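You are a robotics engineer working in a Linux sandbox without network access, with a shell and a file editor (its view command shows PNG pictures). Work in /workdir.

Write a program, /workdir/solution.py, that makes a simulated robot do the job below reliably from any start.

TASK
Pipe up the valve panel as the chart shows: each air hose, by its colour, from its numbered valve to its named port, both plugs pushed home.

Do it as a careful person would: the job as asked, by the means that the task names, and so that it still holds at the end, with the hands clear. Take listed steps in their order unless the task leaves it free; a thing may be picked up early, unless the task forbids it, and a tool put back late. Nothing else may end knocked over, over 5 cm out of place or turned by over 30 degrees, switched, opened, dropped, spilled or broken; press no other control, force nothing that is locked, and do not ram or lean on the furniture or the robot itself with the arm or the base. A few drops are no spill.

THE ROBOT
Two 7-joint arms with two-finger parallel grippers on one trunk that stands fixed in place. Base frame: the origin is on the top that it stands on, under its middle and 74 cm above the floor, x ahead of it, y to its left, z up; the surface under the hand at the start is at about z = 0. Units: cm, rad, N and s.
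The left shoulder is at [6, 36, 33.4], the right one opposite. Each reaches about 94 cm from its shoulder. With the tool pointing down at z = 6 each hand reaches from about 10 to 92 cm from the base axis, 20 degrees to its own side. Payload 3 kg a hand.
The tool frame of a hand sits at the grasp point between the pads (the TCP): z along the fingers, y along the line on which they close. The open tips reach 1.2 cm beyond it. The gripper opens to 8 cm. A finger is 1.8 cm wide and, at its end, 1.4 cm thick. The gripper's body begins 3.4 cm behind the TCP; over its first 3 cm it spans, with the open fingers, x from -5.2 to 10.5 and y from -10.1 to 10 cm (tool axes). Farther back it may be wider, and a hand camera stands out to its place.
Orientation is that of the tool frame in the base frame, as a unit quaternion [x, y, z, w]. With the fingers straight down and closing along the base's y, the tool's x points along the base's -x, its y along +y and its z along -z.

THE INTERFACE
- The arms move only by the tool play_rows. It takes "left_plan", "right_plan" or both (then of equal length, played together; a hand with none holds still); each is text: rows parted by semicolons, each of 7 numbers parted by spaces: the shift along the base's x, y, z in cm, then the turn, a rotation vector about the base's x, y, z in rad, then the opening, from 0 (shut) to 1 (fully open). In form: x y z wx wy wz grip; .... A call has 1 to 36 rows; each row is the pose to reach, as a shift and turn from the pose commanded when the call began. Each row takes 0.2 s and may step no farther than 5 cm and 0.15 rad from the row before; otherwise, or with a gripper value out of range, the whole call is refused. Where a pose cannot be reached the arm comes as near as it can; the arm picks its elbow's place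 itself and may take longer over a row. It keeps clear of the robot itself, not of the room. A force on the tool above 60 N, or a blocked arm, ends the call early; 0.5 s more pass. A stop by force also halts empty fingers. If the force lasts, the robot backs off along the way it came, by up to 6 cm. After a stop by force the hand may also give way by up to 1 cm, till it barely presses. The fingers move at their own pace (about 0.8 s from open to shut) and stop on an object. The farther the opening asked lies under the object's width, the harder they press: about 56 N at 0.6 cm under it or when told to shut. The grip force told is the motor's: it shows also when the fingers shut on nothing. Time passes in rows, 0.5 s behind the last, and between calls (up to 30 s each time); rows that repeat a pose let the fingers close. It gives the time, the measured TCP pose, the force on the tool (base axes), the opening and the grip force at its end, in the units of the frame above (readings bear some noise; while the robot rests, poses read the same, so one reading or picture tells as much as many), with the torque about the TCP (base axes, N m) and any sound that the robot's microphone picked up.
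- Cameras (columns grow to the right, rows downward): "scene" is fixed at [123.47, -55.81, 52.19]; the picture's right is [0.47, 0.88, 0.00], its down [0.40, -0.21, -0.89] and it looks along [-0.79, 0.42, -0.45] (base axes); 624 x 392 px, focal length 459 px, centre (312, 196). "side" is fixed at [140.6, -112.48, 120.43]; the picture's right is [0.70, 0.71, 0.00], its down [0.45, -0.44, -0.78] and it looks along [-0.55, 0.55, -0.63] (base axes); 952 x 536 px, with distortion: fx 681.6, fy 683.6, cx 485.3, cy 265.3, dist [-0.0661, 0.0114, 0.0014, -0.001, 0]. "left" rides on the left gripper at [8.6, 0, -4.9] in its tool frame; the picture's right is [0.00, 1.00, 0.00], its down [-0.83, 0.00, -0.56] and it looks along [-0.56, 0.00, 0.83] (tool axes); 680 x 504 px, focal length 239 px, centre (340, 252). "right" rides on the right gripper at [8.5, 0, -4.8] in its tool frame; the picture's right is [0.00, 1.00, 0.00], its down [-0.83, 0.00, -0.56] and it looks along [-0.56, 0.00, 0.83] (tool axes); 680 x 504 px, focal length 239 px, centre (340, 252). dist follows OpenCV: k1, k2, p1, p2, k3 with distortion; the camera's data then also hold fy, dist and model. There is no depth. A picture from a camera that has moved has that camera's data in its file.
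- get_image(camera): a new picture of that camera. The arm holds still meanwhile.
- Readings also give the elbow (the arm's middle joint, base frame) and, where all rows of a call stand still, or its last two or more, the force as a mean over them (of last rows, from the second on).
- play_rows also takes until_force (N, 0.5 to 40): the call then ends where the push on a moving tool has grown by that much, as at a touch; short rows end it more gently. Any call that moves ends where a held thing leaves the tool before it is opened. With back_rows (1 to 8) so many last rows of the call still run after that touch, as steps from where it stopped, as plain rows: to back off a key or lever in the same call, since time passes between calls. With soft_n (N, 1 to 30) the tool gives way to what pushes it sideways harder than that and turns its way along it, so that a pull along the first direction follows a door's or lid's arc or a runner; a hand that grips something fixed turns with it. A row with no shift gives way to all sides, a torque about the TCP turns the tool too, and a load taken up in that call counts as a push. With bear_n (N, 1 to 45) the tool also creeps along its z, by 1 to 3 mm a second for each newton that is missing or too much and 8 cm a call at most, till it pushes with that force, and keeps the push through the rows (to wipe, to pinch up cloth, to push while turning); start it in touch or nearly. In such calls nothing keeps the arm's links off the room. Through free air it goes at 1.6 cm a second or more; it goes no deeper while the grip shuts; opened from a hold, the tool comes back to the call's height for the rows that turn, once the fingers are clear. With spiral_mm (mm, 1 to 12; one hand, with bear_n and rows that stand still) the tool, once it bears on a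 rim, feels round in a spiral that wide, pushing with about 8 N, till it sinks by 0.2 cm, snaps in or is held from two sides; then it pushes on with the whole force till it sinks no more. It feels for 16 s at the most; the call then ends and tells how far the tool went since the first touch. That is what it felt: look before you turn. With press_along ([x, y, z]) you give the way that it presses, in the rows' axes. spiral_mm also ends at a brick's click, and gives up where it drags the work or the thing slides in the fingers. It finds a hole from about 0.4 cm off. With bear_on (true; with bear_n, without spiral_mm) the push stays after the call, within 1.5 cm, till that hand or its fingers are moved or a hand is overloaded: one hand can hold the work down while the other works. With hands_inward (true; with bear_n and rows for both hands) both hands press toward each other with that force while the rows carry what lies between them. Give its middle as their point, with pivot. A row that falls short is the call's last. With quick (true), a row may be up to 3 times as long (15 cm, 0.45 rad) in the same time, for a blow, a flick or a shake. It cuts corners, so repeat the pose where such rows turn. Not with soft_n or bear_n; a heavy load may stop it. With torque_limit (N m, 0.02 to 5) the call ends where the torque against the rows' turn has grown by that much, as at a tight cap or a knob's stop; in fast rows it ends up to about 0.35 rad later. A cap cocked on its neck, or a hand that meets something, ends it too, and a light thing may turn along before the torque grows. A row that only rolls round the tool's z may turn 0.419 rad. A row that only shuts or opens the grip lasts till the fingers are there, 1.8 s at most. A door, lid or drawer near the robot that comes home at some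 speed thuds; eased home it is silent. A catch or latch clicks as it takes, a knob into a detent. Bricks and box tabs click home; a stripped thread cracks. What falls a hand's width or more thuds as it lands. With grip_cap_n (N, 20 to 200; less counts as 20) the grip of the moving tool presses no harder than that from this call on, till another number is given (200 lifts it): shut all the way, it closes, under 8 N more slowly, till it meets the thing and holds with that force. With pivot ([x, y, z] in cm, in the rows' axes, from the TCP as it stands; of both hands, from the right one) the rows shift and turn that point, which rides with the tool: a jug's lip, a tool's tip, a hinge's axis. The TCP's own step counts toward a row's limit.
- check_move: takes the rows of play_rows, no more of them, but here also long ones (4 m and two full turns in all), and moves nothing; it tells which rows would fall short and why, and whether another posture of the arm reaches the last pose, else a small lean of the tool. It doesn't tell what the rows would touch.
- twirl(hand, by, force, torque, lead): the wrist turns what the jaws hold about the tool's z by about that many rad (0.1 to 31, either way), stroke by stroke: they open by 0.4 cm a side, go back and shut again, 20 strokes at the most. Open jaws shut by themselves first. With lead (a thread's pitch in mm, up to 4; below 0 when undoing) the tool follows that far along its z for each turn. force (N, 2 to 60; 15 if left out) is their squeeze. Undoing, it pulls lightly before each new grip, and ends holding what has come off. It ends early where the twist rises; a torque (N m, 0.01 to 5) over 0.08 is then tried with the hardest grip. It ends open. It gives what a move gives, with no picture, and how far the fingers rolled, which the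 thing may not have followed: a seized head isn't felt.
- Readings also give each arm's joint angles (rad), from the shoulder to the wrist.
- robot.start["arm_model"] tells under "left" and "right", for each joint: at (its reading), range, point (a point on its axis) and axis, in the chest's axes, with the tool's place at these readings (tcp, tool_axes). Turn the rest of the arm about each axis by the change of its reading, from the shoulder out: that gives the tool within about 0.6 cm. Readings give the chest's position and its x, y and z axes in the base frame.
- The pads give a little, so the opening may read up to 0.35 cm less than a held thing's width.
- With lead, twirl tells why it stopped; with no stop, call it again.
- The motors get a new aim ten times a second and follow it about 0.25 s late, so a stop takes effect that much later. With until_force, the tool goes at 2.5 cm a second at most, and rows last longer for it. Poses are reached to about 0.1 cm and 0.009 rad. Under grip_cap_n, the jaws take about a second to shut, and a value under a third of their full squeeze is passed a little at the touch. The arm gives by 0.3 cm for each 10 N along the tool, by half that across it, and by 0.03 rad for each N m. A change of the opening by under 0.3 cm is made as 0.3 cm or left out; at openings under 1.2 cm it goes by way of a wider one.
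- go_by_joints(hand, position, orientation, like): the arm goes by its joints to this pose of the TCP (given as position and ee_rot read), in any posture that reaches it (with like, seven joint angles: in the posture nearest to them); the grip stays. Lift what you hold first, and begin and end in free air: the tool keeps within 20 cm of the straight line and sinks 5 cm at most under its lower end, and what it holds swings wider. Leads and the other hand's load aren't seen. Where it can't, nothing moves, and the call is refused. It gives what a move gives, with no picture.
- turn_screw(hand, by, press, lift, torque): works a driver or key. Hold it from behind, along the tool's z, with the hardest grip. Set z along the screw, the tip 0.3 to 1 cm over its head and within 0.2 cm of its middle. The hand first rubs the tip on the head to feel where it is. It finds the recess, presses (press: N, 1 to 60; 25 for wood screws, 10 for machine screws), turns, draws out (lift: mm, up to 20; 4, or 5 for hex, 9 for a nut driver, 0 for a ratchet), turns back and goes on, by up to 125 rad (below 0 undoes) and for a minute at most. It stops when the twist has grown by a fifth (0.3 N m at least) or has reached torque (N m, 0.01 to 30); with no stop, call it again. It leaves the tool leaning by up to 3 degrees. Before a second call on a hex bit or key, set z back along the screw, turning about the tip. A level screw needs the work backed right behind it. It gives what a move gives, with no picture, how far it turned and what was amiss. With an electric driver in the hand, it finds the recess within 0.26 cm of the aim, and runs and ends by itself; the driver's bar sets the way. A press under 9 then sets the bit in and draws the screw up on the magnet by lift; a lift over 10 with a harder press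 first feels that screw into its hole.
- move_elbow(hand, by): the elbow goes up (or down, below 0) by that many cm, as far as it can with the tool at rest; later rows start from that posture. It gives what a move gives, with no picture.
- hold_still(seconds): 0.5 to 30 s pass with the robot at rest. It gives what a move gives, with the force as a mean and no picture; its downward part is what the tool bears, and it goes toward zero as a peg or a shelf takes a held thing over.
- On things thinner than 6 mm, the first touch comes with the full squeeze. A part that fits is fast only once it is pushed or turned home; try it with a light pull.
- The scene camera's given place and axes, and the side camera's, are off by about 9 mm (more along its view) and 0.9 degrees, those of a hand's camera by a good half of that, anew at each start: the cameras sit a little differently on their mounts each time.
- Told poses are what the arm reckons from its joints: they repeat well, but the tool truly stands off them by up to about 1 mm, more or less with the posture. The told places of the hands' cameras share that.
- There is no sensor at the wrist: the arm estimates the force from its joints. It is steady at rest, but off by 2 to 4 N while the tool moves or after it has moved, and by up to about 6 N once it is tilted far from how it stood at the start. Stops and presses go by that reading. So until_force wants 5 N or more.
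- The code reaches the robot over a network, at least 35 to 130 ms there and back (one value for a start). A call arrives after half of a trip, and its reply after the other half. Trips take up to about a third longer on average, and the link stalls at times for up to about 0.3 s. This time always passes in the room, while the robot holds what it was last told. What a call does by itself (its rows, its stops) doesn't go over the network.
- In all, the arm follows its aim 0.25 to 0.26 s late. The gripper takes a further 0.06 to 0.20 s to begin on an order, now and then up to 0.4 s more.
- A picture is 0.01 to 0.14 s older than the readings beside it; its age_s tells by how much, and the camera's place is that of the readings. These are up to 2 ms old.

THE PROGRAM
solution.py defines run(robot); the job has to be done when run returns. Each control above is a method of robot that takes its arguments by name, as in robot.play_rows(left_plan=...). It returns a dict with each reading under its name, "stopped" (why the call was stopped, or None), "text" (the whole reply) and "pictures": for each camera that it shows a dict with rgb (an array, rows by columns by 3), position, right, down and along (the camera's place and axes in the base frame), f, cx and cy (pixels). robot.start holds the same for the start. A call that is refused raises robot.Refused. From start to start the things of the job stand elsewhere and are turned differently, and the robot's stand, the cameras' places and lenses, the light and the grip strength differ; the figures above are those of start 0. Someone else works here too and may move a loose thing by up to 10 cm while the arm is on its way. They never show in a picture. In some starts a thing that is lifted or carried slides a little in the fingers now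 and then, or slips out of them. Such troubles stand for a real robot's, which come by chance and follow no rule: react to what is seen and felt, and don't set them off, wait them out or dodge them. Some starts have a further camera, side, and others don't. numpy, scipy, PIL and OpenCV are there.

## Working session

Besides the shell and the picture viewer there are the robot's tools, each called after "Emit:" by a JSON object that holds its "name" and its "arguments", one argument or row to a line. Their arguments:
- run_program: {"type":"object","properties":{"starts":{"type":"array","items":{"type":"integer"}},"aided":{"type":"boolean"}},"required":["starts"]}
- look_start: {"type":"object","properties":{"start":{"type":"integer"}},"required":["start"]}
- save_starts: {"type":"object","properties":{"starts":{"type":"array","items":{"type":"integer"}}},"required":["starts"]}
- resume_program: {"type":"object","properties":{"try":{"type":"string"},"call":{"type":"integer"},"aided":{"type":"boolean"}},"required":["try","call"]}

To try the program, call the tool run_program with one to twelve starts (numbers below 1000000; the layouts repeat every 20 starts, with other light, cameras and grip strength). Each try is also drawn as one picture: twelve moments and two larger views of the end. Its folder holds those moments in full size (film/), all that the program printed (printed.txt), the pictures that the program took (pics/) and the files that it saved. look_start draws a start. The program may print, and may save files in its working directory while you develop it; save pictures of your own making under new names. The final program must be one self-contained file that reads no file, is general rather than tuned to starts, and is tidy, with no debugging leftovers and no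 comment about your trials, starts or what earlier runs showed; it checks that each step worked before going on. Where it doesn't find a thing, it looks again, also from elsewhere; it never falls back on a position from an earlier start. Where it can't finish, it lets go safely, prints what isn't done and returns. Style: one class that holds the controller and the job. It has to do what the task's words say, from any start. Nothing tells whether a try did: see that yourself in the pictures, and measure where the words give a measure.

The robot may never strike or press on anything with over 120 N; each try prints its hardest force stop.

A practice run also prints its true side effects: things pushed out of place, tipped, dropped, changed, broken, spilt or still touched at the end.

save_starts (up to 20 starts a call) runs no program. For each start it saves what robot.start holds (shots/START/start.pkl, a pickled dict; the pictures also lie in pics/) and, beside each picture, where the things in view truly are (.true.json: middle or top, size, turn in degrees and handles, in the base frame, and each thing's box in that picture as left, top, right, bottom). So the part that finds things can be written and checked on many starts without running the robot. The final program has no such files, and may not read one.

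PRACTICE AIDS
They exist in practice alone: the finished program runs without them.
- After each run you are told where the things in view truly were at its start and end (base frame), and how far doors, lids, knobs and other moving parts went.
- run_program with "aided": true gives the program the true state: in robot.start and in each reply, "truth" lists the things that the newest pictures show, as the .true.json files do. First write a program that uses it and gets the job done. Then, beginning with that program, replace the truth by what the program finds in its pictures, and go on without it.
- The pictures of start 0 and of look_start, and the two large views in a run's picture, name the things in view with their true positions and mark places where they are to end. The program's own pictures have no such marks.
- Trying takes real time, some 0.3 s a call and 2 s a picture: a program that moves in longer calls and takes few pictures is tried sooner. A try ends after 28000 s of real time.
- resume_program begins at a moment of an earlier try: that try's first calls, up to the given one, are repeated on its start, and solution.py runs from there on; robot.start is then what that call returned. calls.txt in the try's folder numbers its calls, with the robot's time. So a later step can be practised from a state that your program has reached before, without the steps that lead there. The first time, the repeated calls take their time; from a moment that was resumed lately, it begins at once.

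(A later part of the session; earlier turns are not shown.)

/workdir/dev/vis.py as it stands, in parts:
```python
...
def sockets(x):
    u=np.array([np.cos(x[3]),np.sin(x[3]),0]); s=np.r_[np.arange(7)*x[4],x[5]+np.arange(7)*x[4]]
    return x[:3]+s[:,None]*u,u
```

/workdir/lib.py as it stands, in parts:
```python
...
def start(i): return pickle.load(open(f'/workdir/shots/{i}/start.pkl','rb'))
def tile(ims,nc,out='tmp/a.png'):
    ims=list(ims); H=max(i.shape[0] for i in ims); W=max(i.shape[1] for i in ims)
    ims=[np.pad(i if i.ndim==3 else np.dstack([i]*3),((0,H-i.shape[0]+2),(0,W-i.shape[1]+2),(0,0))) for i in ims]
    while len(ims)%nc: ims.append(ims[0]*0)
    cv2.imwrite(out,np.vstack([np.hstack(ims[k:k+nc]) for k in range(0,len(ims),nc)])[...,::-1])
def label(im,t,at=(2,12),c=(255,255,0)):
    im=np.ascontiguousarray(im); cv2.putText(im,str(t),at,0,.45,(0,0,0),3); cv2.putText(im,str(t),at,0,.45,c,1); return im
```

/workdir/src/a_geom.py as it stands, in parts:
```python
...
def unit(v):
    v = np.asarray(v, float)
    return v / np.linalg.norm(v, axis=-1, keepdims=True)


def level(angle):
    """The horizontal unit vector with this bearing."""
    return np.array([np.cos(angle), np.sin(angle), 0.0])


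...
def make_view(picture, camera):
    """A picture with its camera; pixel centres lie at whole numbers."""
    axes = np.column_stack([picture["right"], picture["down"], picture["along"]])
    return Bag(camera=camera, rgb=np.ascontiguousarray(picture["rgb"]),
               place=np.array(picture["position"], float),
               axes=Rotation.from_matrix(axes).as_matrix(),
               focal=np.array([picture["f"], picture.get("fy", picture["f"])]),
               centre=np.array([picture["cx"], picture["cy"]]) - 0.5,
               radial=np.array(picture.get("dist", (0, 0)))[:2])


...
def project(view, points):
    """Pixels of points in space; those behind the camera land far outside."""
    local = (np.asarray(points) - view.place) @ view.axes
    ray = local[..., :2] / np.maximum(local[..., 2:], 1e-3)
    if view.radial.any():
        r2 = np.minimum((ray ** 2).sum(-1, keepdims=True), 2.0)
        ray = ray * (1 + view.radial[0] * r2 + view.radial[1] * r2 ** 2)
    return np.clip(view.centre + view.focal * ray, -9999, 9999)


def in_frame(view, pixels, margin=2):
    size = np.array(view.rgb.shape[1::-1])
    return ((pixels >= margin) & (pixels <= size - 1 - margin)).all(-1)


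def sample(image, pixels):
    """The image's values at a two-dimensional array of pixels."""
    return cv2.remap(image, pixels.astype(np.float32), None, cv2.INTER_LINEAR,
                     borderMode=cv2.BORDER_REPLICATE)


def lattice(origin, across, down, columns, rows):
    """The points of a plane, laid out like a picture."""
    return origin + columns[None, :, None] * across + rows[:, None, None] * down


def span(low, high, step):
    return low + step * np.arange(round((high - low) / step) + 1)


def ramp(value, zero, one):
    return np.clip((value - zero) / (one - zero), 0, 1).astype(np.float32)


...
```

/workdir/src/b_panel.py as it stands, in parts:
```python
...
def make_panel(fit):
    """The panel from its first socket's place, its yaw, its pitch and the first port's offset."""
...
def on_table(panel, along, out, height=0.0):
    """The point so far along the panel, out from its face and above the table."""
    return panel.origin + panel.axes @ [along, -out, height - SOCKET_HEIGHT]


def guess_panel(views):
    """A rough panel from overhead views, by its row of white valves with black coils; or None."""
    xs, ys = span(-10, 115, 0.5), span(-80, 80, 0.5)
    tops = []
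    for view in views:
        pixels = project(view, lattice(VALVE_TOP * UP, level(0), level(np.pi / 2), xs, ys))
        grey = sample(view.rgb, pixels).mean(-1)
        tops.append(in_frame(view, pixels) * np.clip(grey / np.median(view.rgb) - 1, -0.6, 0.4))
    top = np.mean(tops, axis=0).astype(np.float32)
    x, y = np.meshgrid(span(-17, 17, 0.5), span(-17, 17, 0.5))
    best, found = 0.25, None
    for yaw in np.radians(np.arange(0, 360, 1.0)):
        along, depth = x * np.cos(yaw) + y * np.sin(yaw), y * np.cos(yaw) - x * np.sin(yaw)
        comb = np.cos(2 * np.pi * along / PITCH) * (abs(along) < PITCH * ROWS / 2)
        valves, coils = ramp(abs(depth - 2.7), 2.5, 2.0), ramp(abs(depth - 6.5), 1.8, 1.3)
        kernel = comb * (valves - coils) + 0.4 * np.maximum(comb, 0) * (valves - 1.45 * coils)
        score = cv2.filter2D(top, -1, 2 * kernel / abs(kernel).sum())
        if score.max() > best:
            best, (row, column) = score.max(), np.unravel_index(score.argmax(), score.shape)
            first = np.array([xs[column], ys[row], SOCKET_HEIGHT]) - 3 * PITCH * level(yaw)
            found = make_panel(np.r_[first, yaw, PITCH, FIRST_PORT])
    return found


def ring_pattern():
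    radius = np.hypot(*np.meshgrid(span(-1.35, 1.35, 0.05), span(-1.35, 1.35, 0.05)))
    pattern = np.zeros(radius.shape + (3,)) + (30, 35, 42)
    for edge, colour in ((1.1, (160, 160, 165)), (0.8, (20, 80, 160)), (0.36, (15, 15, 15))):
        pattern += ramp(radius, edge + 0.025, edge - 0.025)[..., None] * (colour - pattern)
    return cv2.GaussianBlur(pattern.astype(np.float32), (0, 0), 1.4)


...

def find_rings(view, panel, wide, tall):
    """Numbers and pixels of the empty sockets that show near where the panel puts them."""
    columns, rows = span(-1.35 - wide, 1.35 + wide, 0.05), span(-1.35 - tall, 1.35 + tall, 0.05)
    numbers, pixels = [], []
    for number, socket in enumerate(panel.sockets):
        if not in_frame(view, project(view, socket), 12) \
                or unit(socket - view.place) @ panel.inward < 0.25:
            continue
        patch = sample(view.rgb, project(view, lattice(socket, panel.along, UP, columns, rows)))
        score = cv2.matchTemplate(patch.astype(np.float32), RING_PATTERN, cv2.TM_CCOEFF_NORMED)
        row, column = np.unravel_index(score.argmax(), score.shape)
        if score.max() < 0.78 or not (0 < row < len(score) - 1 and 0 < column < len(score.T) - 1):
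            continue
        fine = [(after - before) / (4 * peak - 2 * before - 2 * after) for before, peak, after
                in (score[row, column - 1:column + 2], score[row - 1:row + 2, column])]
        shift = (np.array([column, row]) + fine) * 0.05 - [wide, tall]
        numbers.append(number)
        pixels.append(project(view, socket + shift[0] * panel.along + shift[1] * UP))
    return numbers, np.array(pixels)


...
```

```bash
cd /workdir && cat lib.py && cat tmp/t.py && cat dev/base.py && cat solution.py | tail -40 && ls runs shots dev
```

```text
import glob,pickle,sys,time,json
for _f in sorted(glob.glob('/workdir/src/*.py')): exec(compile(open(_f).read(),_f,'exec'))
np.set_printoptions(precision=3,suppress=True,linewidth=170)
def start(i): return pickle.load(open(f'/workdir/shots/{i}/start.pkl','rb'))
def tile(ims,nc,out='tmp/a.png'):
    ims=list(ims); H=max(i.shape[0] for i in ims); W=max(i.shape[1] for i in ims)
    ims=[np.pad(i if i.ndim==3 else np.dstack([i]*3),((0,H-i.shape[0]+2),(0,W-i.shape[1]+2),(0,0))) for i in ims]
    while len(ims)%nc: ims.append(ims[0]*0)
    cv2.imwrite(out,np.vstack([np.hstack(ims[k:k+nc]) for k in range(0,len(ims),nc)])[...,::-1])
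def label(im,t,at=(2,12),c=(255,255,0)):
    im=np.ascontiguousarray(im); cv2.putText(im,str(t),at,0,.45,(0,0,0),3); cv2.putText(im,str(t),at,0,.45,c,1); return im
exec(open('lib.py').read())
ims=[];G={}
for f in sorted(glob.glob('runs/006_*/shots.pkl')):
    V=[make_view(p,p['cam']) for p in pickle.load(open(f,'rb'))[:2]]
    t=time.time(); P=guess_panel(V); print(f,P.fit[:4],[guess_panel([v]).fit[:4]-P.fit[:4] for v in V],round(time.time()-t,1)); G[int(f[14:16])]=P.fit
    for v in V:
        lean=np.radians(35)
        im=sample(v.rgb,project(v,lattice(on_table(P,29.7,-11.5),P.along,-(P.inward*np.sin(lean)+UP*np.cos(lean)),span(-25,25,.125),span(-32,3,.125))))
        for k in range(0,400,40): cv2.line(im,(k,0),(k,5),(255,0,0)); cv2.line(im,(0,256-k),(5,256-k),(255,0,0))
        ims.append(label(im,f[14:16]))
tile(ims,4); pickle.dump(G,open('tmp/G.pkl','wb'))
import numpy as np, cv2, pickle, time
from scipy.spatial.transform import Rotation as Rot

def unit(v):
    v=np.asarray(v,float); return v/np.linalg.norm(v)
def tool_rot(heading, tilt):
    """tool x (camera side) toward heading, fingers leaning toward heading by tilt"""
    h=np.array([np.cos(heading),np.sin(heading),0.]); up=np.array([0,0,1.])
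    z=np.sin(tilt)*h-np.cos(tilt)*up; x=np.cos(tilt)*h+np.sin(tilt)*up
    return np.column_stack([x,np.cross(z,x),z])
class Dev:
    def __init__(s,robot):
        s.r=robot; s.st=robot.start; s.grip={h:min(1,robot.start[h+'_grip_width']/8) for h in('left','right')}; s.shots=[]
    def pose(s,h):
        return np.array(s.st[h+'_position']),Rot.from_quat(s.st[h+'_ee_rot']).as_matrix()
    def rows(s,h,p,R,grip=None,step=4.,astep=.14,rv=None):
        p0,R0=s.pose(h)
        if grip is not None: s.grip[h]=grip
        d=np.asarray(p,float)-p0; w=Rot.from_matrix(R@R0.T).as_rotvec() if rv is None else np.array(rv,float)
        n=int(max(1,np.ceil(np.linalg.norm(d)/step),np.ceil(np.linalg.norm(w)/astep)))
        return '; '.join(' '.join('%.4f'%v for v in [*(d*k/n),*(w*k/n),s.grip[h]]) for k in range(1,n+1))
    def go(s,h,p,R,grip=None,step=4.,astep=.14,rv=None,show=False,**kw):
        s.st=s.r.play_rows(**{h+'_plan':s.rows(h,p,R,grip,step,astep,rv)},**kw)
        s.tell(h,show)
        return s.st
    def rel(s,h,rows,show=False,**kw):
        s.st=s.r.play_rows(**{h+'_plan':'; '.join(' '.join('%.4f'%v for v in r) for r in rows)},**kw); s.grip[h]=rows[-1][6]
        s.tell(h,show); return s.st
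    def tell(s,h,show=False):
        st=s.st
        print(st['t'],h,st[h+'_position'],'F',st[h+'_contact_force'],'M',st[h+'_moment'],'w',st[h+'_grip_width'],st[h+'_grasp_force'],st[h+'_joint angles'],st['stopped'],list(st.get('pictures',{})))
        if show: print(st['text'], list(st))
    def shot(s,cam,tag=''):
        r=s.r.get_image(camera=cam); p=dict(r['pictures'][cam]); p['cam']=cam; p['tag']=tag
        p['state']={k:v for k,v in s.st.items() if k not in('pictures',)}
        p['reply']={k:v for k,v in r.items() if k not in('pictures',)}
        s.shots.append(p); return p
    def save(s):
        pickle.dump(s.shots,open('shots.pkl','wb'))
    z=np.sin(tilt)*h-np.cos(tilt)*up; x=np.cos(tilt)*h+np.sin(tilt)*up
    return np.column_stack([x,np.cross(z,x),z])
class Dev:
    def __init__(s,robot):
        s.r=robot; s.st=robot.start; s.grip={h:min(1,robot.start[h+'_grip_width']/8) for h in('left','right')}; s.shots=[]
    def pose(s,h):
        return np.array(s.st[h+'_position']),Rot.from_quat(s.st[h+'_ee_rot']).as_matrix()
    def rows(s,h,p,R,grip=None,step=4.,astep=.14,rv=None):
        p0,R0=s.pose(h)
        if grip is not None: s.grip[h]=grip
        d=np.asarray(p,float)-p0; w=Rot.from_matrix(R@R0.T).as_rotvec() if rv is None else np.array(rv,float)
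        n=int(max(1,np.ceil(np.linalg.norm(d)/step),np.ceil(np.linalg.norm(w)/astep)))
        return '; '.join(' '.join('%.4f'%v for v in [*(d*k/n),*(w*k/n),s.grip[h]]) for k in range(1,n+1))
    def go(s,h,p,R,grip=None,step=4.,astep=.14,rv=None,show=False,**kw):
        s.st=s.r.play_rows(**{h+'_plan':s.rows(h,p,R,grip,step,astep,rv)},**kw)
        if s.st["stopped"]: s.tell(h,show)
        return s.st
    def rel(s,h,rows,show=False,**kw):
        s.st=s.r.play_rows(**{h+'_plan':'; '.join(' '.join('%.4f'%v for v in r) for r in rows)},**kw); s.grip[h]=rows[-1][6]
        s.tell(h,show); return s.st
    def tell(s,h,show=False):
        st=s.st
        print(st['t'],h,st[h+'_position'],'F',st[h+'_contact_force'],'M',st[h+'_moment'],'w',st[h+'_grip_width'],st[h+'_grasp_force'],st[h+'_joint angles'],st['stopped'],list(st.get('pictures',{})))
        if show: print(st['text'], list(st))
    def shot(s,cam,tag=''):
        r=s.r.get_image(camera=cam); p=dict(r['pictures'][cam]); p['cam']=cam; p['tag']=tag
        p['state']={k:v for k,v in s.st.items() if k not in('pictures',)}
        p['reply']={k:v for k,v in r.items() if k not in('pictures',)}
        s.shots.append(p); return p
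    def save(s):
        pickle.dump(s.shots,open('shots.pkl','wb'))
def run(robot):
    d=Dev(robot)
    try:
        for h in ('left','right'):
            p,R=d.pose(h); d.go(h,[p[0],p[1],52],R)
        for h,y in (('left',20),('right',-20)) if d.pose('left')[0][1]<20 else (('right',-20),('left',20)):
            d.go(h,[54,y,56],tool_rot(np.pi,.33))
        for c in ('left','right','scene'): d.shot(c)
    finally: d.save()
dev:
base.py
e1.py
e2.py
e3.py
e4.py
e5.py
kin.py
vis.py

runs:
002_start3
003_start3
004_start3
005_start3
006_start20
006_start21
006_start22
006_start24
006_start25
006_start27
006_start28
006_start29
006_start30
006_start34

shots:
0
1
10
11
12
13
14
15
16
17
18
19
2
3
4
5
6
7
8
9
```

```bash
cd /workdir && sed -i 's/best, found = 0.25, None/best, found = 0.1, None/' src/b_panel.py && sed -i 's/            found = make_panel(np.r_\[first, yaw, PITCH, FIRST_PORT\])/            found = make_panel(np.r_[first, yaw, PITCH, FIRST_PORT]); found.score = best/' src/b_panel.py && cat > tmp/t.py <<'E'
exec(open('lib.py').read())
ims=[];G={}
for f in sorted(glob.glob('runs/006_*/shots.pkl')):
    V=[make_view(p,p['cam']) for p in pickle.load(open(f,'rb'))[:2]]
    t=time.time(); P=guess_panel(V); S=[guess_panel([v]) for v in V]; print(f[14:16],P.fit[:4],P.score,[(s.fit[:4]-P.fit[:4],s.score) for s in S],round(time.time()-t,1)); G[int(f[14:16])]=P.fit
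    for v in V:
        lean=np.radians(35)
        im=sample(v.rgb,project(v,lattice(on_table(P,29.7,-11.5),P.along,-(P.inward*np.sin(lean)+UP*np.cos(lean)),span(-25,25,.125),span(-32,3,.125))))
        for k in range(0,400,40): cv2.line(im,(k,0),(k,5),(255,0,0)); cv2.line(im,(0,256-k),(5,256-k),(255,0,0))
        ims.append(label(im,f[14:16]))
tile(ims,4); pickle.dump(G,open('tmp/G.pkl','wb'))
E
python3 tmp/t.py
```

```text
20 [24.091  7.188  4.     6.109] 0.434701 [(array([ 0.964, -0.217,  0.   ,  0.017]), np.float32(0.3448123)), (array([0., 0., 0., 0.]), np.float32(0.6506888))] 4.0
21 [40.683 25.031  4.     4.817] 0.42555404 [(array([ 0.219,  0.521,  0.   , -0.017]), np.float32(0.4513835)), (array([-0.5,  0. ,  0. ,  0. ]), np.float32(0.46902937))] 3.9
22 [51.971 37.445  4.     4.555] 0.24982235 [(array([ 0.217,  0.464,  0.   , -0.017]), np.float32(0.6220395)), (array([-0.283, -1.036,  0.   , -0.017]), np.float32(0.548998))] 3.9
24 [ 79.777 -27.834   4.      2.915] 0.3549271 [(array([ 0.449, -0.714,  0.   , -0.017]), np.float32(0.6962834)), (array([-0.551,  0.286,  0.   , -0.017]), np.float32(0.51315165))] 3.9
25 [19.829  5.261  4.     6.021] 0.3173217 [(array([0.445, 0.787, 0.   , 0.017]), np.float32(0.3914644)), (array([-0.106, -0.927,  0.   ,  0.035]), np.float32(0.55572736))] 3.9
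27 [39.183 13.031  4.     4.817] 0.4964921 [(array([-0.437, -0.554,  0.   ,  0.035]), np.float32(0.5143877)), (array([-0.5,  0. ,  0. ,  0. ]), np.float32(0.5358083))] 3.8
28 [49.834 27.277  4.     4.485] 0.53425163 [(array([-0.215, -0.452,  0.   ,  0.017]), np.float32(0.60695076)), (array([0., 0., 0., 0.]), np.float32(0.49343652))] 3.9
29 [41.029 22.445  4.     4.869] 0.5491836 [(array([0., 0., 0., 0.]), np.float32(0.57074606)), (array([ 0.217,  0.033,  0.   , -0.017]), np.float32(0.5296651))] 3.9
30 [51.036 45.506  4.     4.59 ] 0.26215947 [(array([ 0.936,  0.439,  0.   , -0.035]), np.float32(0.57147145)), (array([ 1.652, -1.098,  0.   , -0.052]), np.float32(0.44668))] 3.9
34 [41.246 13.977  4.     4.852] 0.41616982 [(array([-0.934, -0.069,  0.   ,  0.035]), np.float32(0.46634775)), (array([ 0.283, -0.533,  0.   ,  0.017]), np.float32(0.5232747))] 3.9
```

View /workdir/tmp/a.png

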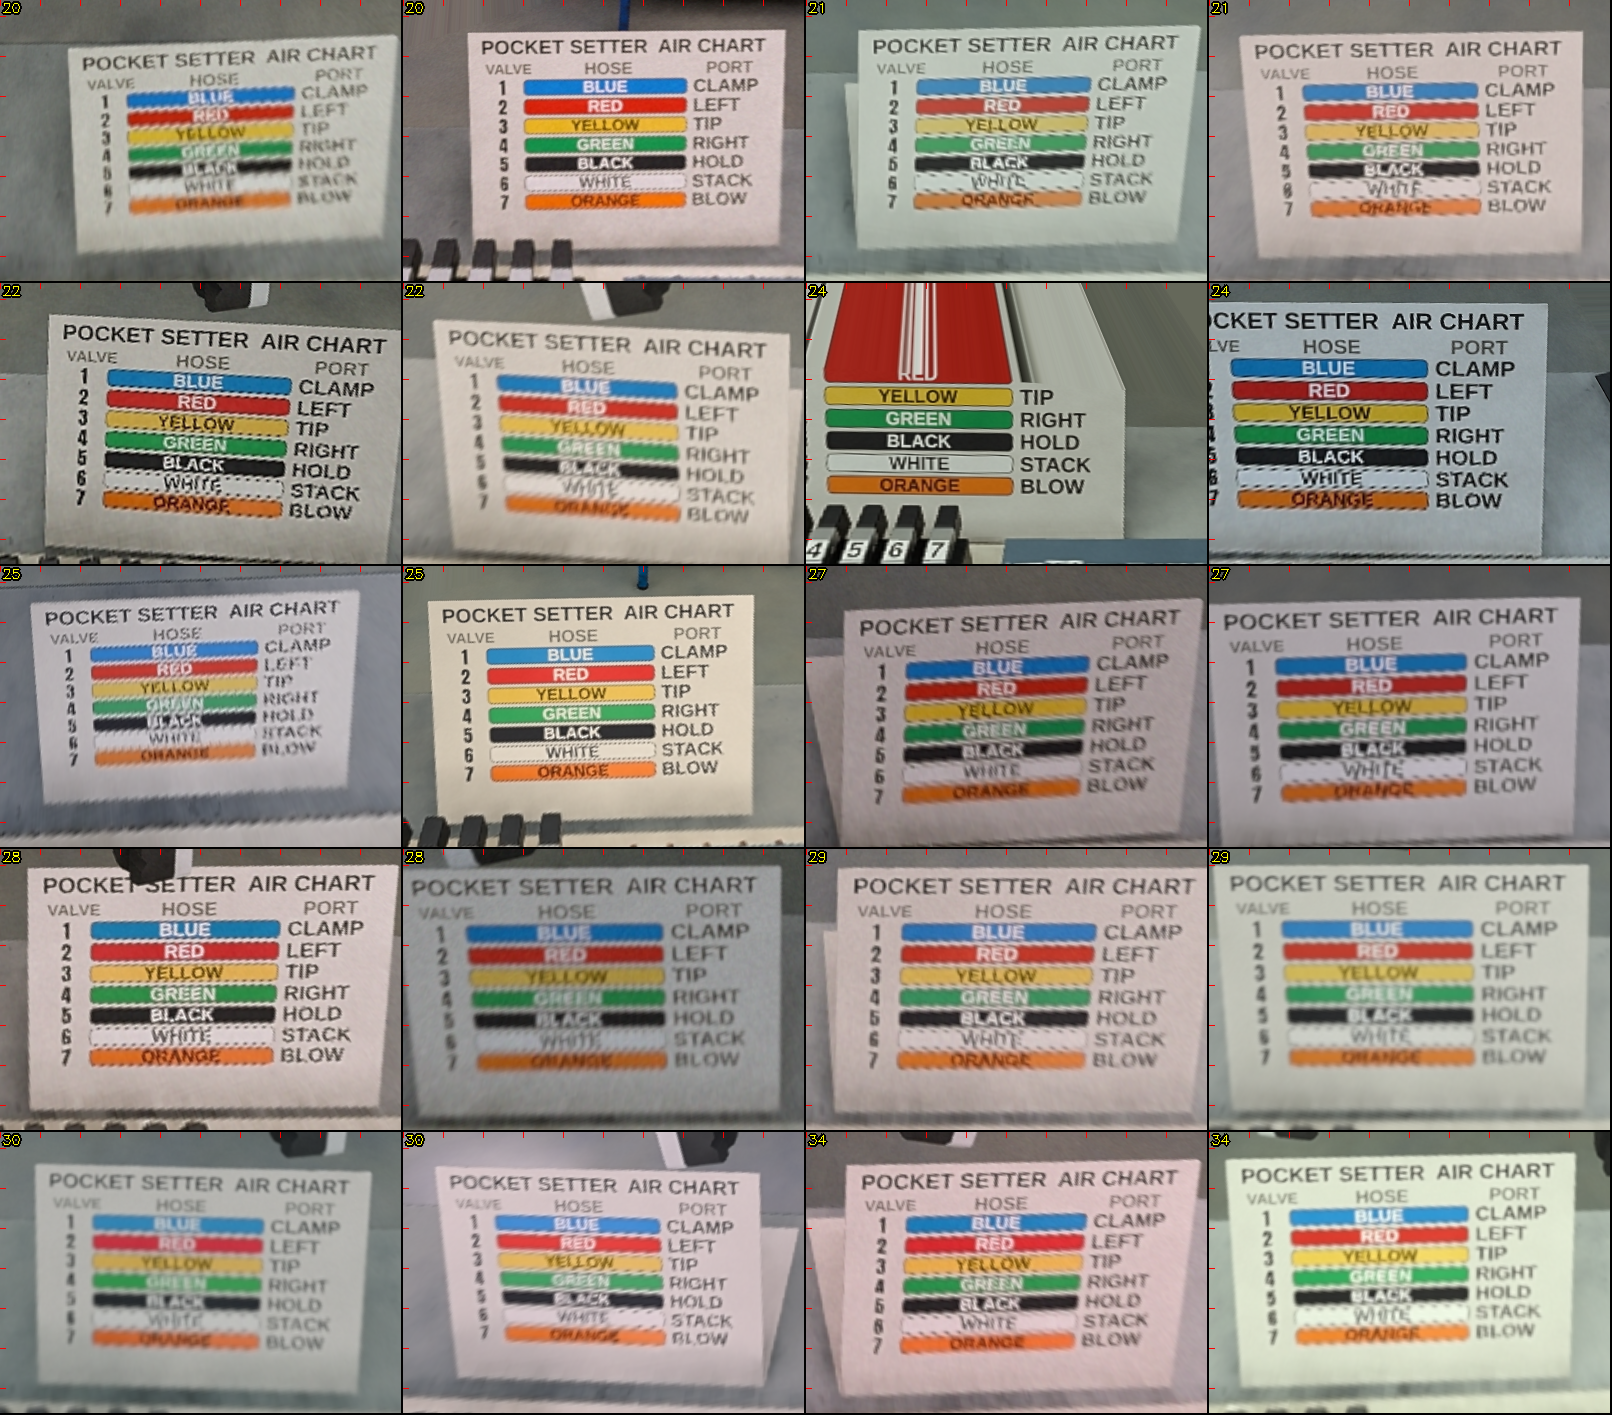

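```bash
cd /workdir && cat > tmp/t2.py <<'E'
exec(open('lib.py').read())
G=pickle.load(open('tmp/G.pkl','rb'))
C={21:[[(54,31),(395,27),(54,249),(372,247)],[(34,32),(378,32),(52,254),(375,252)]],
20:[[(68,48),(397,36),(77,253),(383,234)],[(65,32),(383,31),(70,247),(378,245)]],
25:[[(31,38),(359,25),(43,238),(348,217)],[(26,36),(351,30),(36,252),(349,248)]],
30:[[(35,34),(373,40),(38,252),(359,262)],[(34,34),(365,42),(67,243),(361,253)]],
34:[[(42,34),(396,28),(38,264),(365,261)],[(20,28),(370,22),(37,253),(372,251)]]}
lean=np.radians(35)
for s,cs in C.items():
    P=make_panel(G[s]); V=[make_view(p,p['cam']) for p in pickle.load(open(f'runs/006_start{s}/shots.pkl','rb'))[:2]]
    out=[]
    for k in range(4):
        A=np.zeros((3,3));b=np.zeros(3)
        for v,c in zip(V,cs):
            x=on_table(P,29.7,-11.5)+P.along*(-25+c[k][0]/8)-(P.inward*np.sin(lean)+UP*np.cos(lean))*(-32+c[k][1]/8)
            d=unit(x-v.place); M=np.eye(3)-np.outer(d,d); A+=M; b+=M@v.place
        out.append((np.linalg.solve(A,b)-on_table(P,0,0))@P.axes)
    print(s,np.round(out,1).tolist())
E
python3 tmp/t2.py
```

```text
21 [[11.1, 26.2, 25.4], [51.6, 26.5, 25.2], [11.4, 11.8, 0.6], [51.6, 12.0, 0.3]]
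20 [[13.6, 25.6, 24.5], [52.4, 26.7, 24.1], [14.1, 11.7, 1.7], [52.8, 12.9, 0.5]]
25 [[8.4, 27.0, 22.8], [49.1, 27.9, 23.4], [9.2, 12.3, -0.6], [49.7, 13.5, -1.4]]
30 [[9.1, 27.3, 22.9], [50.7, 26.3, 23.1], [8.1, 13.0, -4.6], [49.6, 11.5, -0.8]]
34 [[8.9, 26.1, 25.8], [49.9, 26.4, 26.4], [9.3, 11.3, 0.3], [51.7, 11.7, -1.9]]
```

```bash
cd /workdir
python3 - <<'E'
exec(open('lib.py').read())
for r in ('002','003','004','005'):
    S=pickle.load(open(f'runs/{r}_start3/shots.pkl','rb'))
    print(r,[(i,p['cam'],p['tag']) for i,p in enumerate(S)])
E
```

```text
002 [(0, 'left', ''), (1, 'left', ''), (2, 'left', ''), (3, 'left', ''), (4, 'left', ''), (5, 'right', ''), (6, 'right', ''), (7, 'right', ''), (8, 'right', ''), (9, 'left', ''), (10, 'scene', ''), (11, 'side', '')]
003 [(0, 'right', ''), (1, 'right', ''), (2, 'right', ''), (3, 'right', ''), (4, 'right', ''), (5, 'right', ''), (6, 'right', ''), (7, 'left', ''), (8, 'right', ''), (9, 'left', ''), (10, 'side', '')]
004 [(0, 'left', ''), (1, 'left', ''), (2, 'left', ''), (3, 'left', ''), (4, 'left', ''), (5, 'left', ''), (6, 'left', ''), (7, 'left', ''), (8, 'right', ''), (9, 'left', ''), (10, 'right', '')]
005 [(0, 'left', ''), (1, 'left', ''), (2, 'left', ''), (3, 'right', '')]
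```

```bash
cd /workdir && python3 - <<'E'
exec(open('lib.py').read())
L=lambda r:pickle.load(open(f'runs/{r}_start3/shots.pkl','rb'))
a,b,c=L('002'),L('003'),L('004')
ims=[label(p['rgb'].copy(),n+str(np.round(p['position'],0))) for n,p in [('a0',a[0]),('a5',a[5]),('b0',b[0]),('b1',b[1]),('b3',b[3]),('b6',b[6]),('c3',c[3]),('c5',c[5]),('c7',c[7])]]
tile(ims,3)
E
```

```text
(no output)
```

View /workdir/tmp/a.png

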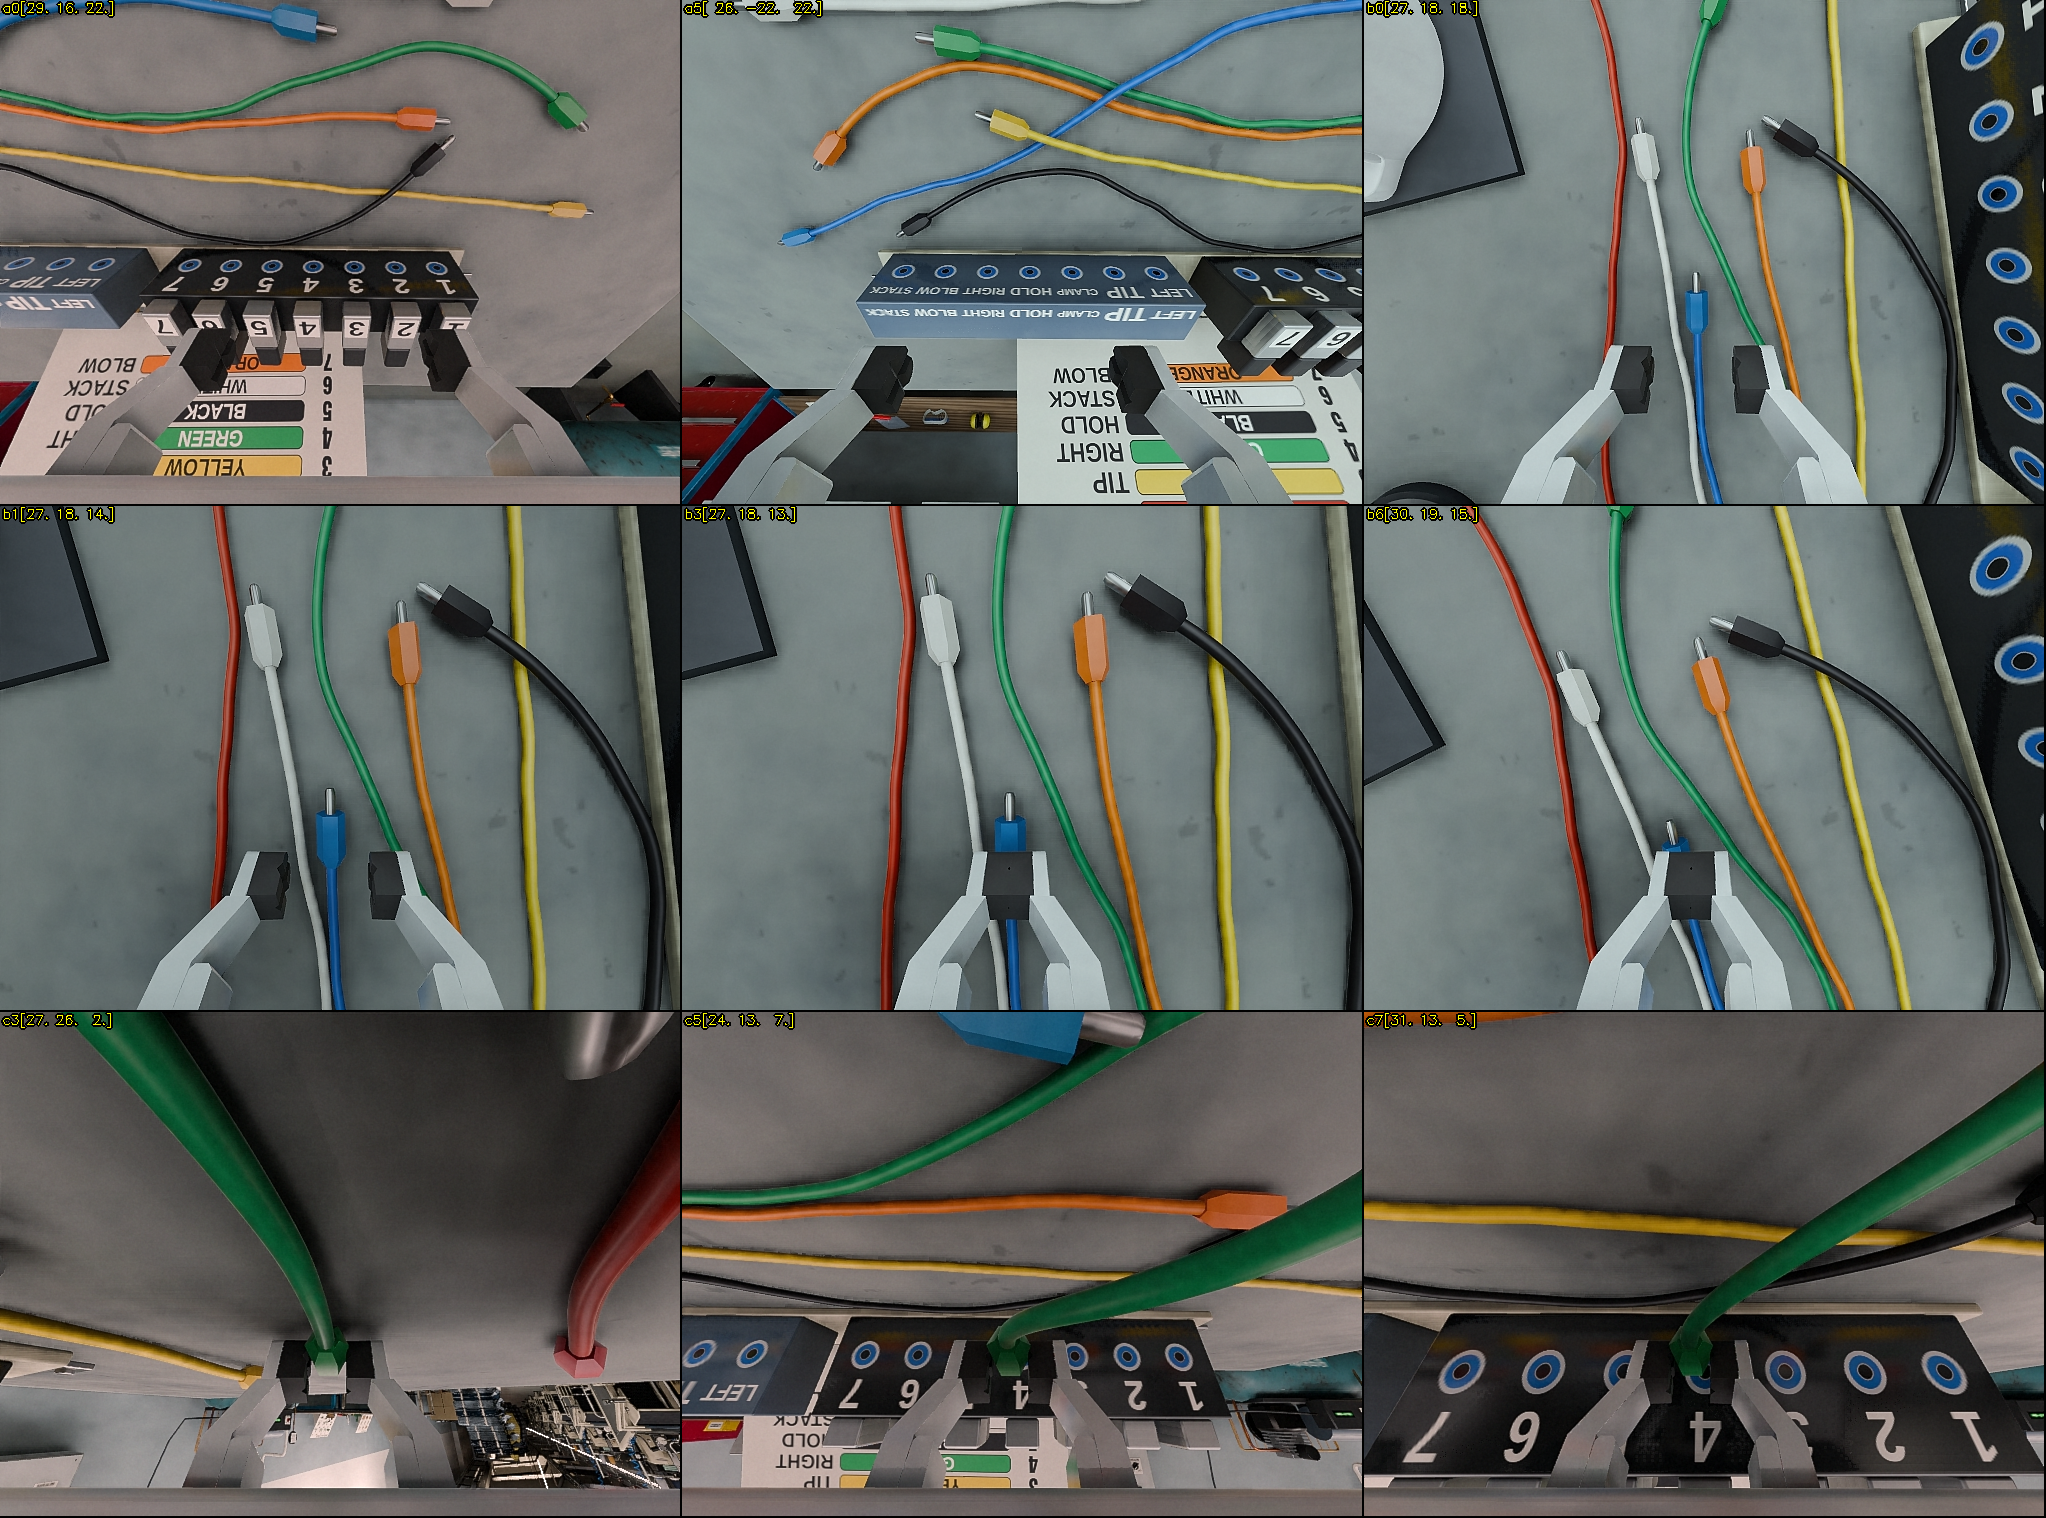

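```bash
cd /workdir && python3 - <<'E'
import re
s=open('src/b_panel.py').read()
a=s.index('def guess_panel'); b=s.index('def ring_pattern')
s=s[:a]+'''def guess_panel(views):
    """A rough panel from overhead views, by its row of white valves with black coils; or None."""
    xs, ys = span(-10, 115, 0.5), span(-80, 80, 0.5)
    tops = []
    for view in views:
        pixels = project(view, lattice(VALVE_TOP * UP, level(0), level(np.pi / 2), xs, ys))
        grey = sample(view.rgb, pixels).mean(-1) / np.median(view.rgb)
        tops.append(np.float32(in_frame(view, pixels) * np.clip(grey - 1, -0.6, 0.4)))
    x, y = np.meshgrid(span(-17, 17, 0.5), span(-17, 17, 0.5))
    best, found = 0.2, None
    for yaw in np.radians(np.arange(0, 360, 1.5)):
        along, depth = x * np.cos(yaw) + y * np.sin(yaw), y * np.cos(yaw) - x * np.sin(yaw)
        comb = np.cos(2 * np.pi * along / PITCH) * (abs(along) < PITCH * ROWS / 2)
        valves, coils = ramp(abs(depth - 2.7), 2.5, 2.0), ramp(abs(depth - 6.5), 1.8, 1.3)
        kernel = comb * (valves - coils) + 0.4 * np.maximum(comb, 0) * (valves - 1.45 * coils)
        score = np.max([cv2.filter2D(top, -1, 2 * kernel / abs(kernel).sum()) for top in tops], 0)
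        if score.max() > best:
            best, (row, column) = score.max(), np.unravel_index(score.argmax(), score.shape)
            first = np.array([xs[column], ys[row], SOCKET_HEIGHT]) - 3 * PITCH * level(yaw)
            found = make_panel(np.r_[first, yaw, PITCH, FIRST_PORT])
    return found


'''+s[b:]
s=s.replace('''        if not in_frame(view, project(view, socket), 12) \\
                or unit(socket - view.place) @ panel.inward < 0.25:
            continue
''','').replace('''    for number, socket in enumerate(panel.sockets):
''','''    for number in sockets_in_view(view, panel):
        socket = panel.sockets[number]
''').replace('''def find_rings(''','''def sockets_in_view(view, panel):
    rays = panel.sockets - view.place
    return np.flatnonzero(in_frame(view, project(view, panel.sockets), 12)
                          & (unit(rays) @ panel.inward > 0.3))


def find_rings(''')
open('src/b_panel.py','w').write(s)
s=open('src/a_geom.py').read()
s=s.replace('''def in_frame(view, pixels, margin=2):
    size = np.array(view.rgb.shape[1::-1])
''','''def in_frame(view, pixels, margin=2):
    """Which pixels lie in the part of a hand's picture that the fingers leave free."""
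    size = np.array([view.rgb.shape[1], view.centre[1] + 0.33 * view.focal])
''').replace('''               focal=np.array([picture["f"], picture.get("fy", picture["f"])]),
               centre=np.array([picture["cx"], picture["cy"]]) - 0.5,
               radial=np.array(picture.get("dist", (0, 0)))[:2])''','''               focal=picture["f"], centre=np.array([picture["cx"], picture["cy"]]) - 0.5)''').replace('''    if view.radial.any():
        r2 = np.minimum((ray ** 2).sum(-1, keepdims=True), 2.0)
        ray = ray * (1 + view.radial[0] * r2 + view.radial[1] * r2 ** 2)
''','')
open('src/a_geom.py','w').write(s)
E
cat > tmp/t.py <<'E'
exec(open('lib.py').read())
G=pickle.load(open('tmp/G.pkl','rb')); ims=[]
for f in sorted(glob.glob('runs/006_*/shots.pkl')):
    V=[make_view(p,p['cam']) for p in pickle.load(open(f,'rb'))[:2]]
    t=time.time(); P=guess_panel(V); print(f[14:16],P.fit[:4]-G[int(f[14:16])][:4],round(time.time()-t,1))
for i in range(20):
    S=start(i); 
    for h in HANDS:
        p=S['pictures'][h]; v=make_view(p,h); R=Rotation.from_quat(S[h+'_ee_rot']).as_matrix()
        if i<6: print(i,h,p['rgb'].shape,p['f'],(v.place-S[h+'_position'])@R,v.axes[:,2]@R)
        g=p['rgb'][300:420,180:230].mean((1,2)); print(300+np.argmin(np.diff(g)),end=' ')
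print(); print([ (np.round(start(i)['left_position']).tolist(),np.round(start(i)['right_position']).tolist()) for i in range(20)])
E
python3 tmp/t.py; cat runs/004_start3/printed.txt | tail -30 | cut -c1-260
```

```text
20 [ 0.02   0.108  0.    -0.009] 1.7
21 [-0.5  0.   0.   0. ] 1.7
22 [ 0.325  0.444  0.    -0.026] 1.7
24 [ 0.475 -0.607  0.    -0.009] 1.7
25 [-0.081 -0.82   0.     0.026] 1.8
27 [-0.5  0.   0.   0. ] 1.8
28 [-0.215 -0.452  0.     0.017] 1.8
29 [0. 0. 0. 0.] 1.8
30 [ 0.936  0.439  0.    -0.035] 1.8
34 [ 0.283 -0.533  0.     0.017] 1.7
0 left (504, 680, 3) 238.7 [ 8.71  -0.04  -4.965] [-0.563  0.     0.826]
329 0 right (504, 680, 3) 238.7 [ 8.66  -0.107 -4.85 ] [-0.563  0.001  0.827]
403 1 left (504, 680, 3) 238.7 [ 8.72 -0.03 -4.99] [-0.562 -0.001  0.827]
325 1 right (504, 680, 3) 238.7 [ 8.71  -0.103 -4.897] [-0.561 -0.001  0.828]
337 2 left (504, 680, 3) 238.7 [ 8.7   -0.023 -4.993] [-0.564 -0.001  0.826]
334 2 right (504, 680, 3) 238.7 [ 8.73 -0.13 -4.89] [-0.564  0.     0.826]
338 3 left (504, 680, 3) 238.7 [ 8.7   -0.06  -4.963] [-0.563 -0.001  0.827]
307 3 right (504, 680, 3) 238.7 [ 8.72 -0.12 -4.93] [-0.562 -0.001  0.827]
345 4 left (504, 680, 3) 238.7 [ 8.7  -0.06 -5.  ] [-0.564  0.001  0.826]
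338 4 right (504, 680, 3) 238.7 [ 8.73 -0.12 -4.91] [-0.563  0.001  0.827]
330 5 left (504, 680, 3) 238.7 [ 8.7   -0.043 -4.987] [-0.562  0.     0.827]
331 5 right (504, 680, 3) 238.7 [ 8.74  -0.107 -4.883] [-0.563 -0.001  0.826]
328 328 320 329 331 324 322 395 319 325 349 338 345 339 380 317 399 337 326 329 316 325 333 324 314 310 328 339 334 
[([64.0, 11.0, 32.0], [47.0, -27.0, 36.0]), ([60.0, 9.0, 33.0], [47.0, -27.0, 34.0]), ([54.0, 35.0, 33.0], [55.0, -2.0, 29.0]), ([52.0, 20.0, 29.0], [62.0, -23.0, 37.0]), ([67.0, 17.0, 38.0], [57.0, -37.0, 28.0]), ([59.0, 6.0, 32.0], [50.0, -36.0, 35.0]), ([61.0, 18.0, 33.0], [45.0, -32.0, 36.0]), ([65.0, 0.0, 34.0], [42.0, -49.0, 29.0]), ([48.0, 29.0, 33.0], [53.0, -20.0, 31.0]), ([55.0, 12.0, 33.0], [49.0, -29.0, 33.0]), ([48.0, 50.0, 31.0], [66.0, 0.0, 29.0]), ([52.0, 11.0, 34.0], [45.0, -43.0, 34.0]), ([55.0, 23.0, 34.0], [49.0, -30.0, 35.0]), ([64.0, -1.0, 34.0], [48.0, -37.0, 30.0]), ([55.0, -11.0, 28.0], [30.0, -42.0, 37.0]), ([66.0, 11.0, 28.0], [59.0, -30.0, 38.0]), ([48.0, 5.0, 36.0], [41.0, -40.0, 36.0]), ([55.0, 3.0, 37.0], [40.0, -37.0, 30.0]), ([46.0, 36.0, 32.0], [52.0, -8.0, 34.0]), ([55.0, 7.0, 38.0], [45.0, -39.0, 39.0])]
posture [ 0.655  0.198  0.073  2.918  1.749 -0.418 -0.06 ] 18
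3.1 left [32.18, 33.96, 9.01] F [1.9, 0.8, 0.3] M [-0.02, 0.12, 0.07] w 7.99 0.1 [0.611, 0.194, 0.112, 2.92, 1.747, -0.424, -0.065] None []
t: 3.1
left_position: [32.18, 33.96, 9.01]
left_ee_rot: [-0.456, 0.868, 0.092, 0.175]
left_contact_force: [1.9, 0.8, 0.3]
left_moment: [-0.02, 0.12, 0.07]
left_grip_width: 7.99
left_grasp_force: 0.1
l
4.4 left [32.37, 33.89, 2.88] F [1.4, 1.5, 1.1] M [-0.25, 0.06, 0.08] w 3.16 0.1 [0.557, 0.452, 0.101, 2.99, 1.049, -0.522, 0.635] None []
5.8 left [32.17, 33.88, 0.99] F [2.0, 1.4, 1.2] M [-0.04, 0.25, 0.17] w 3.16 0.1 [0.543, 0.543, 0.084, 2.981, 0.915, -0.572, 0.754] None []
    [([32.6, 34.4, 0.1], -47.0, 90)]
7.0 left [32.16, 33.88, 0.99] F [1.7, 0.9, 1.4] M [0.02, 0.13, 0.18] w 1.49 32.6 [0.532, 0.539, 0.087, 2.985, 0.901, -0.576, 0.761] None []
    [([32.6, 34.4, 0.1], 84.0, 90)]
8.2 left [32.3, 33.89, 5.93] F [1.0, 1.5, 1.8] M [-0.08, -0.09, 0.0] w 1.49 32.2 [0.74, 0.309, -0.012, 2.988, 1.332, -0.41, 0.396] None []
    [([32.7, 34.4, 5.0], 84.0, 91)]
11.1 left [33.97, 12.4, 6.17] F [-0.9, 4.0, 0.2] M [-0.44, -0.16, -0.27] w 1.49 32.7 [0.934, 0.339, 0.133, 2.836, 0.976, -0.45, 0.01] None []
    [([34.7, 12.3, 5.3], 32.0, 90)]
12.3 left [38.97, 12.07, 4.04] F [0.1, 0.8, 1.3] M [-0.03, -0.2, 0.07] w 1.49 32.6 [0.845, 0.45, 0.08, 2.719, 0.853, -0.443, -0.01] None []
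    [([39.7, 11.9, 3.2], 42.0, 90)]
posture [ 0.416 -0.084 -0.005  2.771 -2.061 -0.274  1.457] 65
16.2 right [29.94, -12.02, 16.04] F [0.6, 0.9, -0.7] M [0.02, -0.01, -0.09] w 7.99 0.0 [0.38, -0.082, 0.037, 2.763, -2.091, -0.278, 1.492] None []
18.1 right [31.09, -7.02, 7.97] F [0.9, 0.6, -0.7] M [0.01, 0.02, -0.05] w 7.99 0.0 [0.67, 0.237, 0.04, 2.93, -0.335, -0.422, -0.031] None []
19.3 left [40.55, 11.9, 4.06] F [-0.8, 2.2, -0.1] M [-0.18, -0.41, -0.08] w 1.49 33.1 [0.848, 0.459, 0.049, 2.681, 0.86, -0.414, -0.045] None []
    [([41.2, 11.8, 3.1], 44.0, 90)]
22.4 left [41.34, 11.84, 3.98] F [-1.5, 1.2, 0.9] M [0.0, -0.16, 0.11] w 1.49 32.5 [0.852, 0.464, 0.03, 2.662, 0.862, -0.394, -0.065] stopped in row 12 (left hand): the force on the tool changed by as much as was asked; the commanded pose now lies on the row's
    [([42.0, 11.8, 3.1], 60.0, 90)]
```

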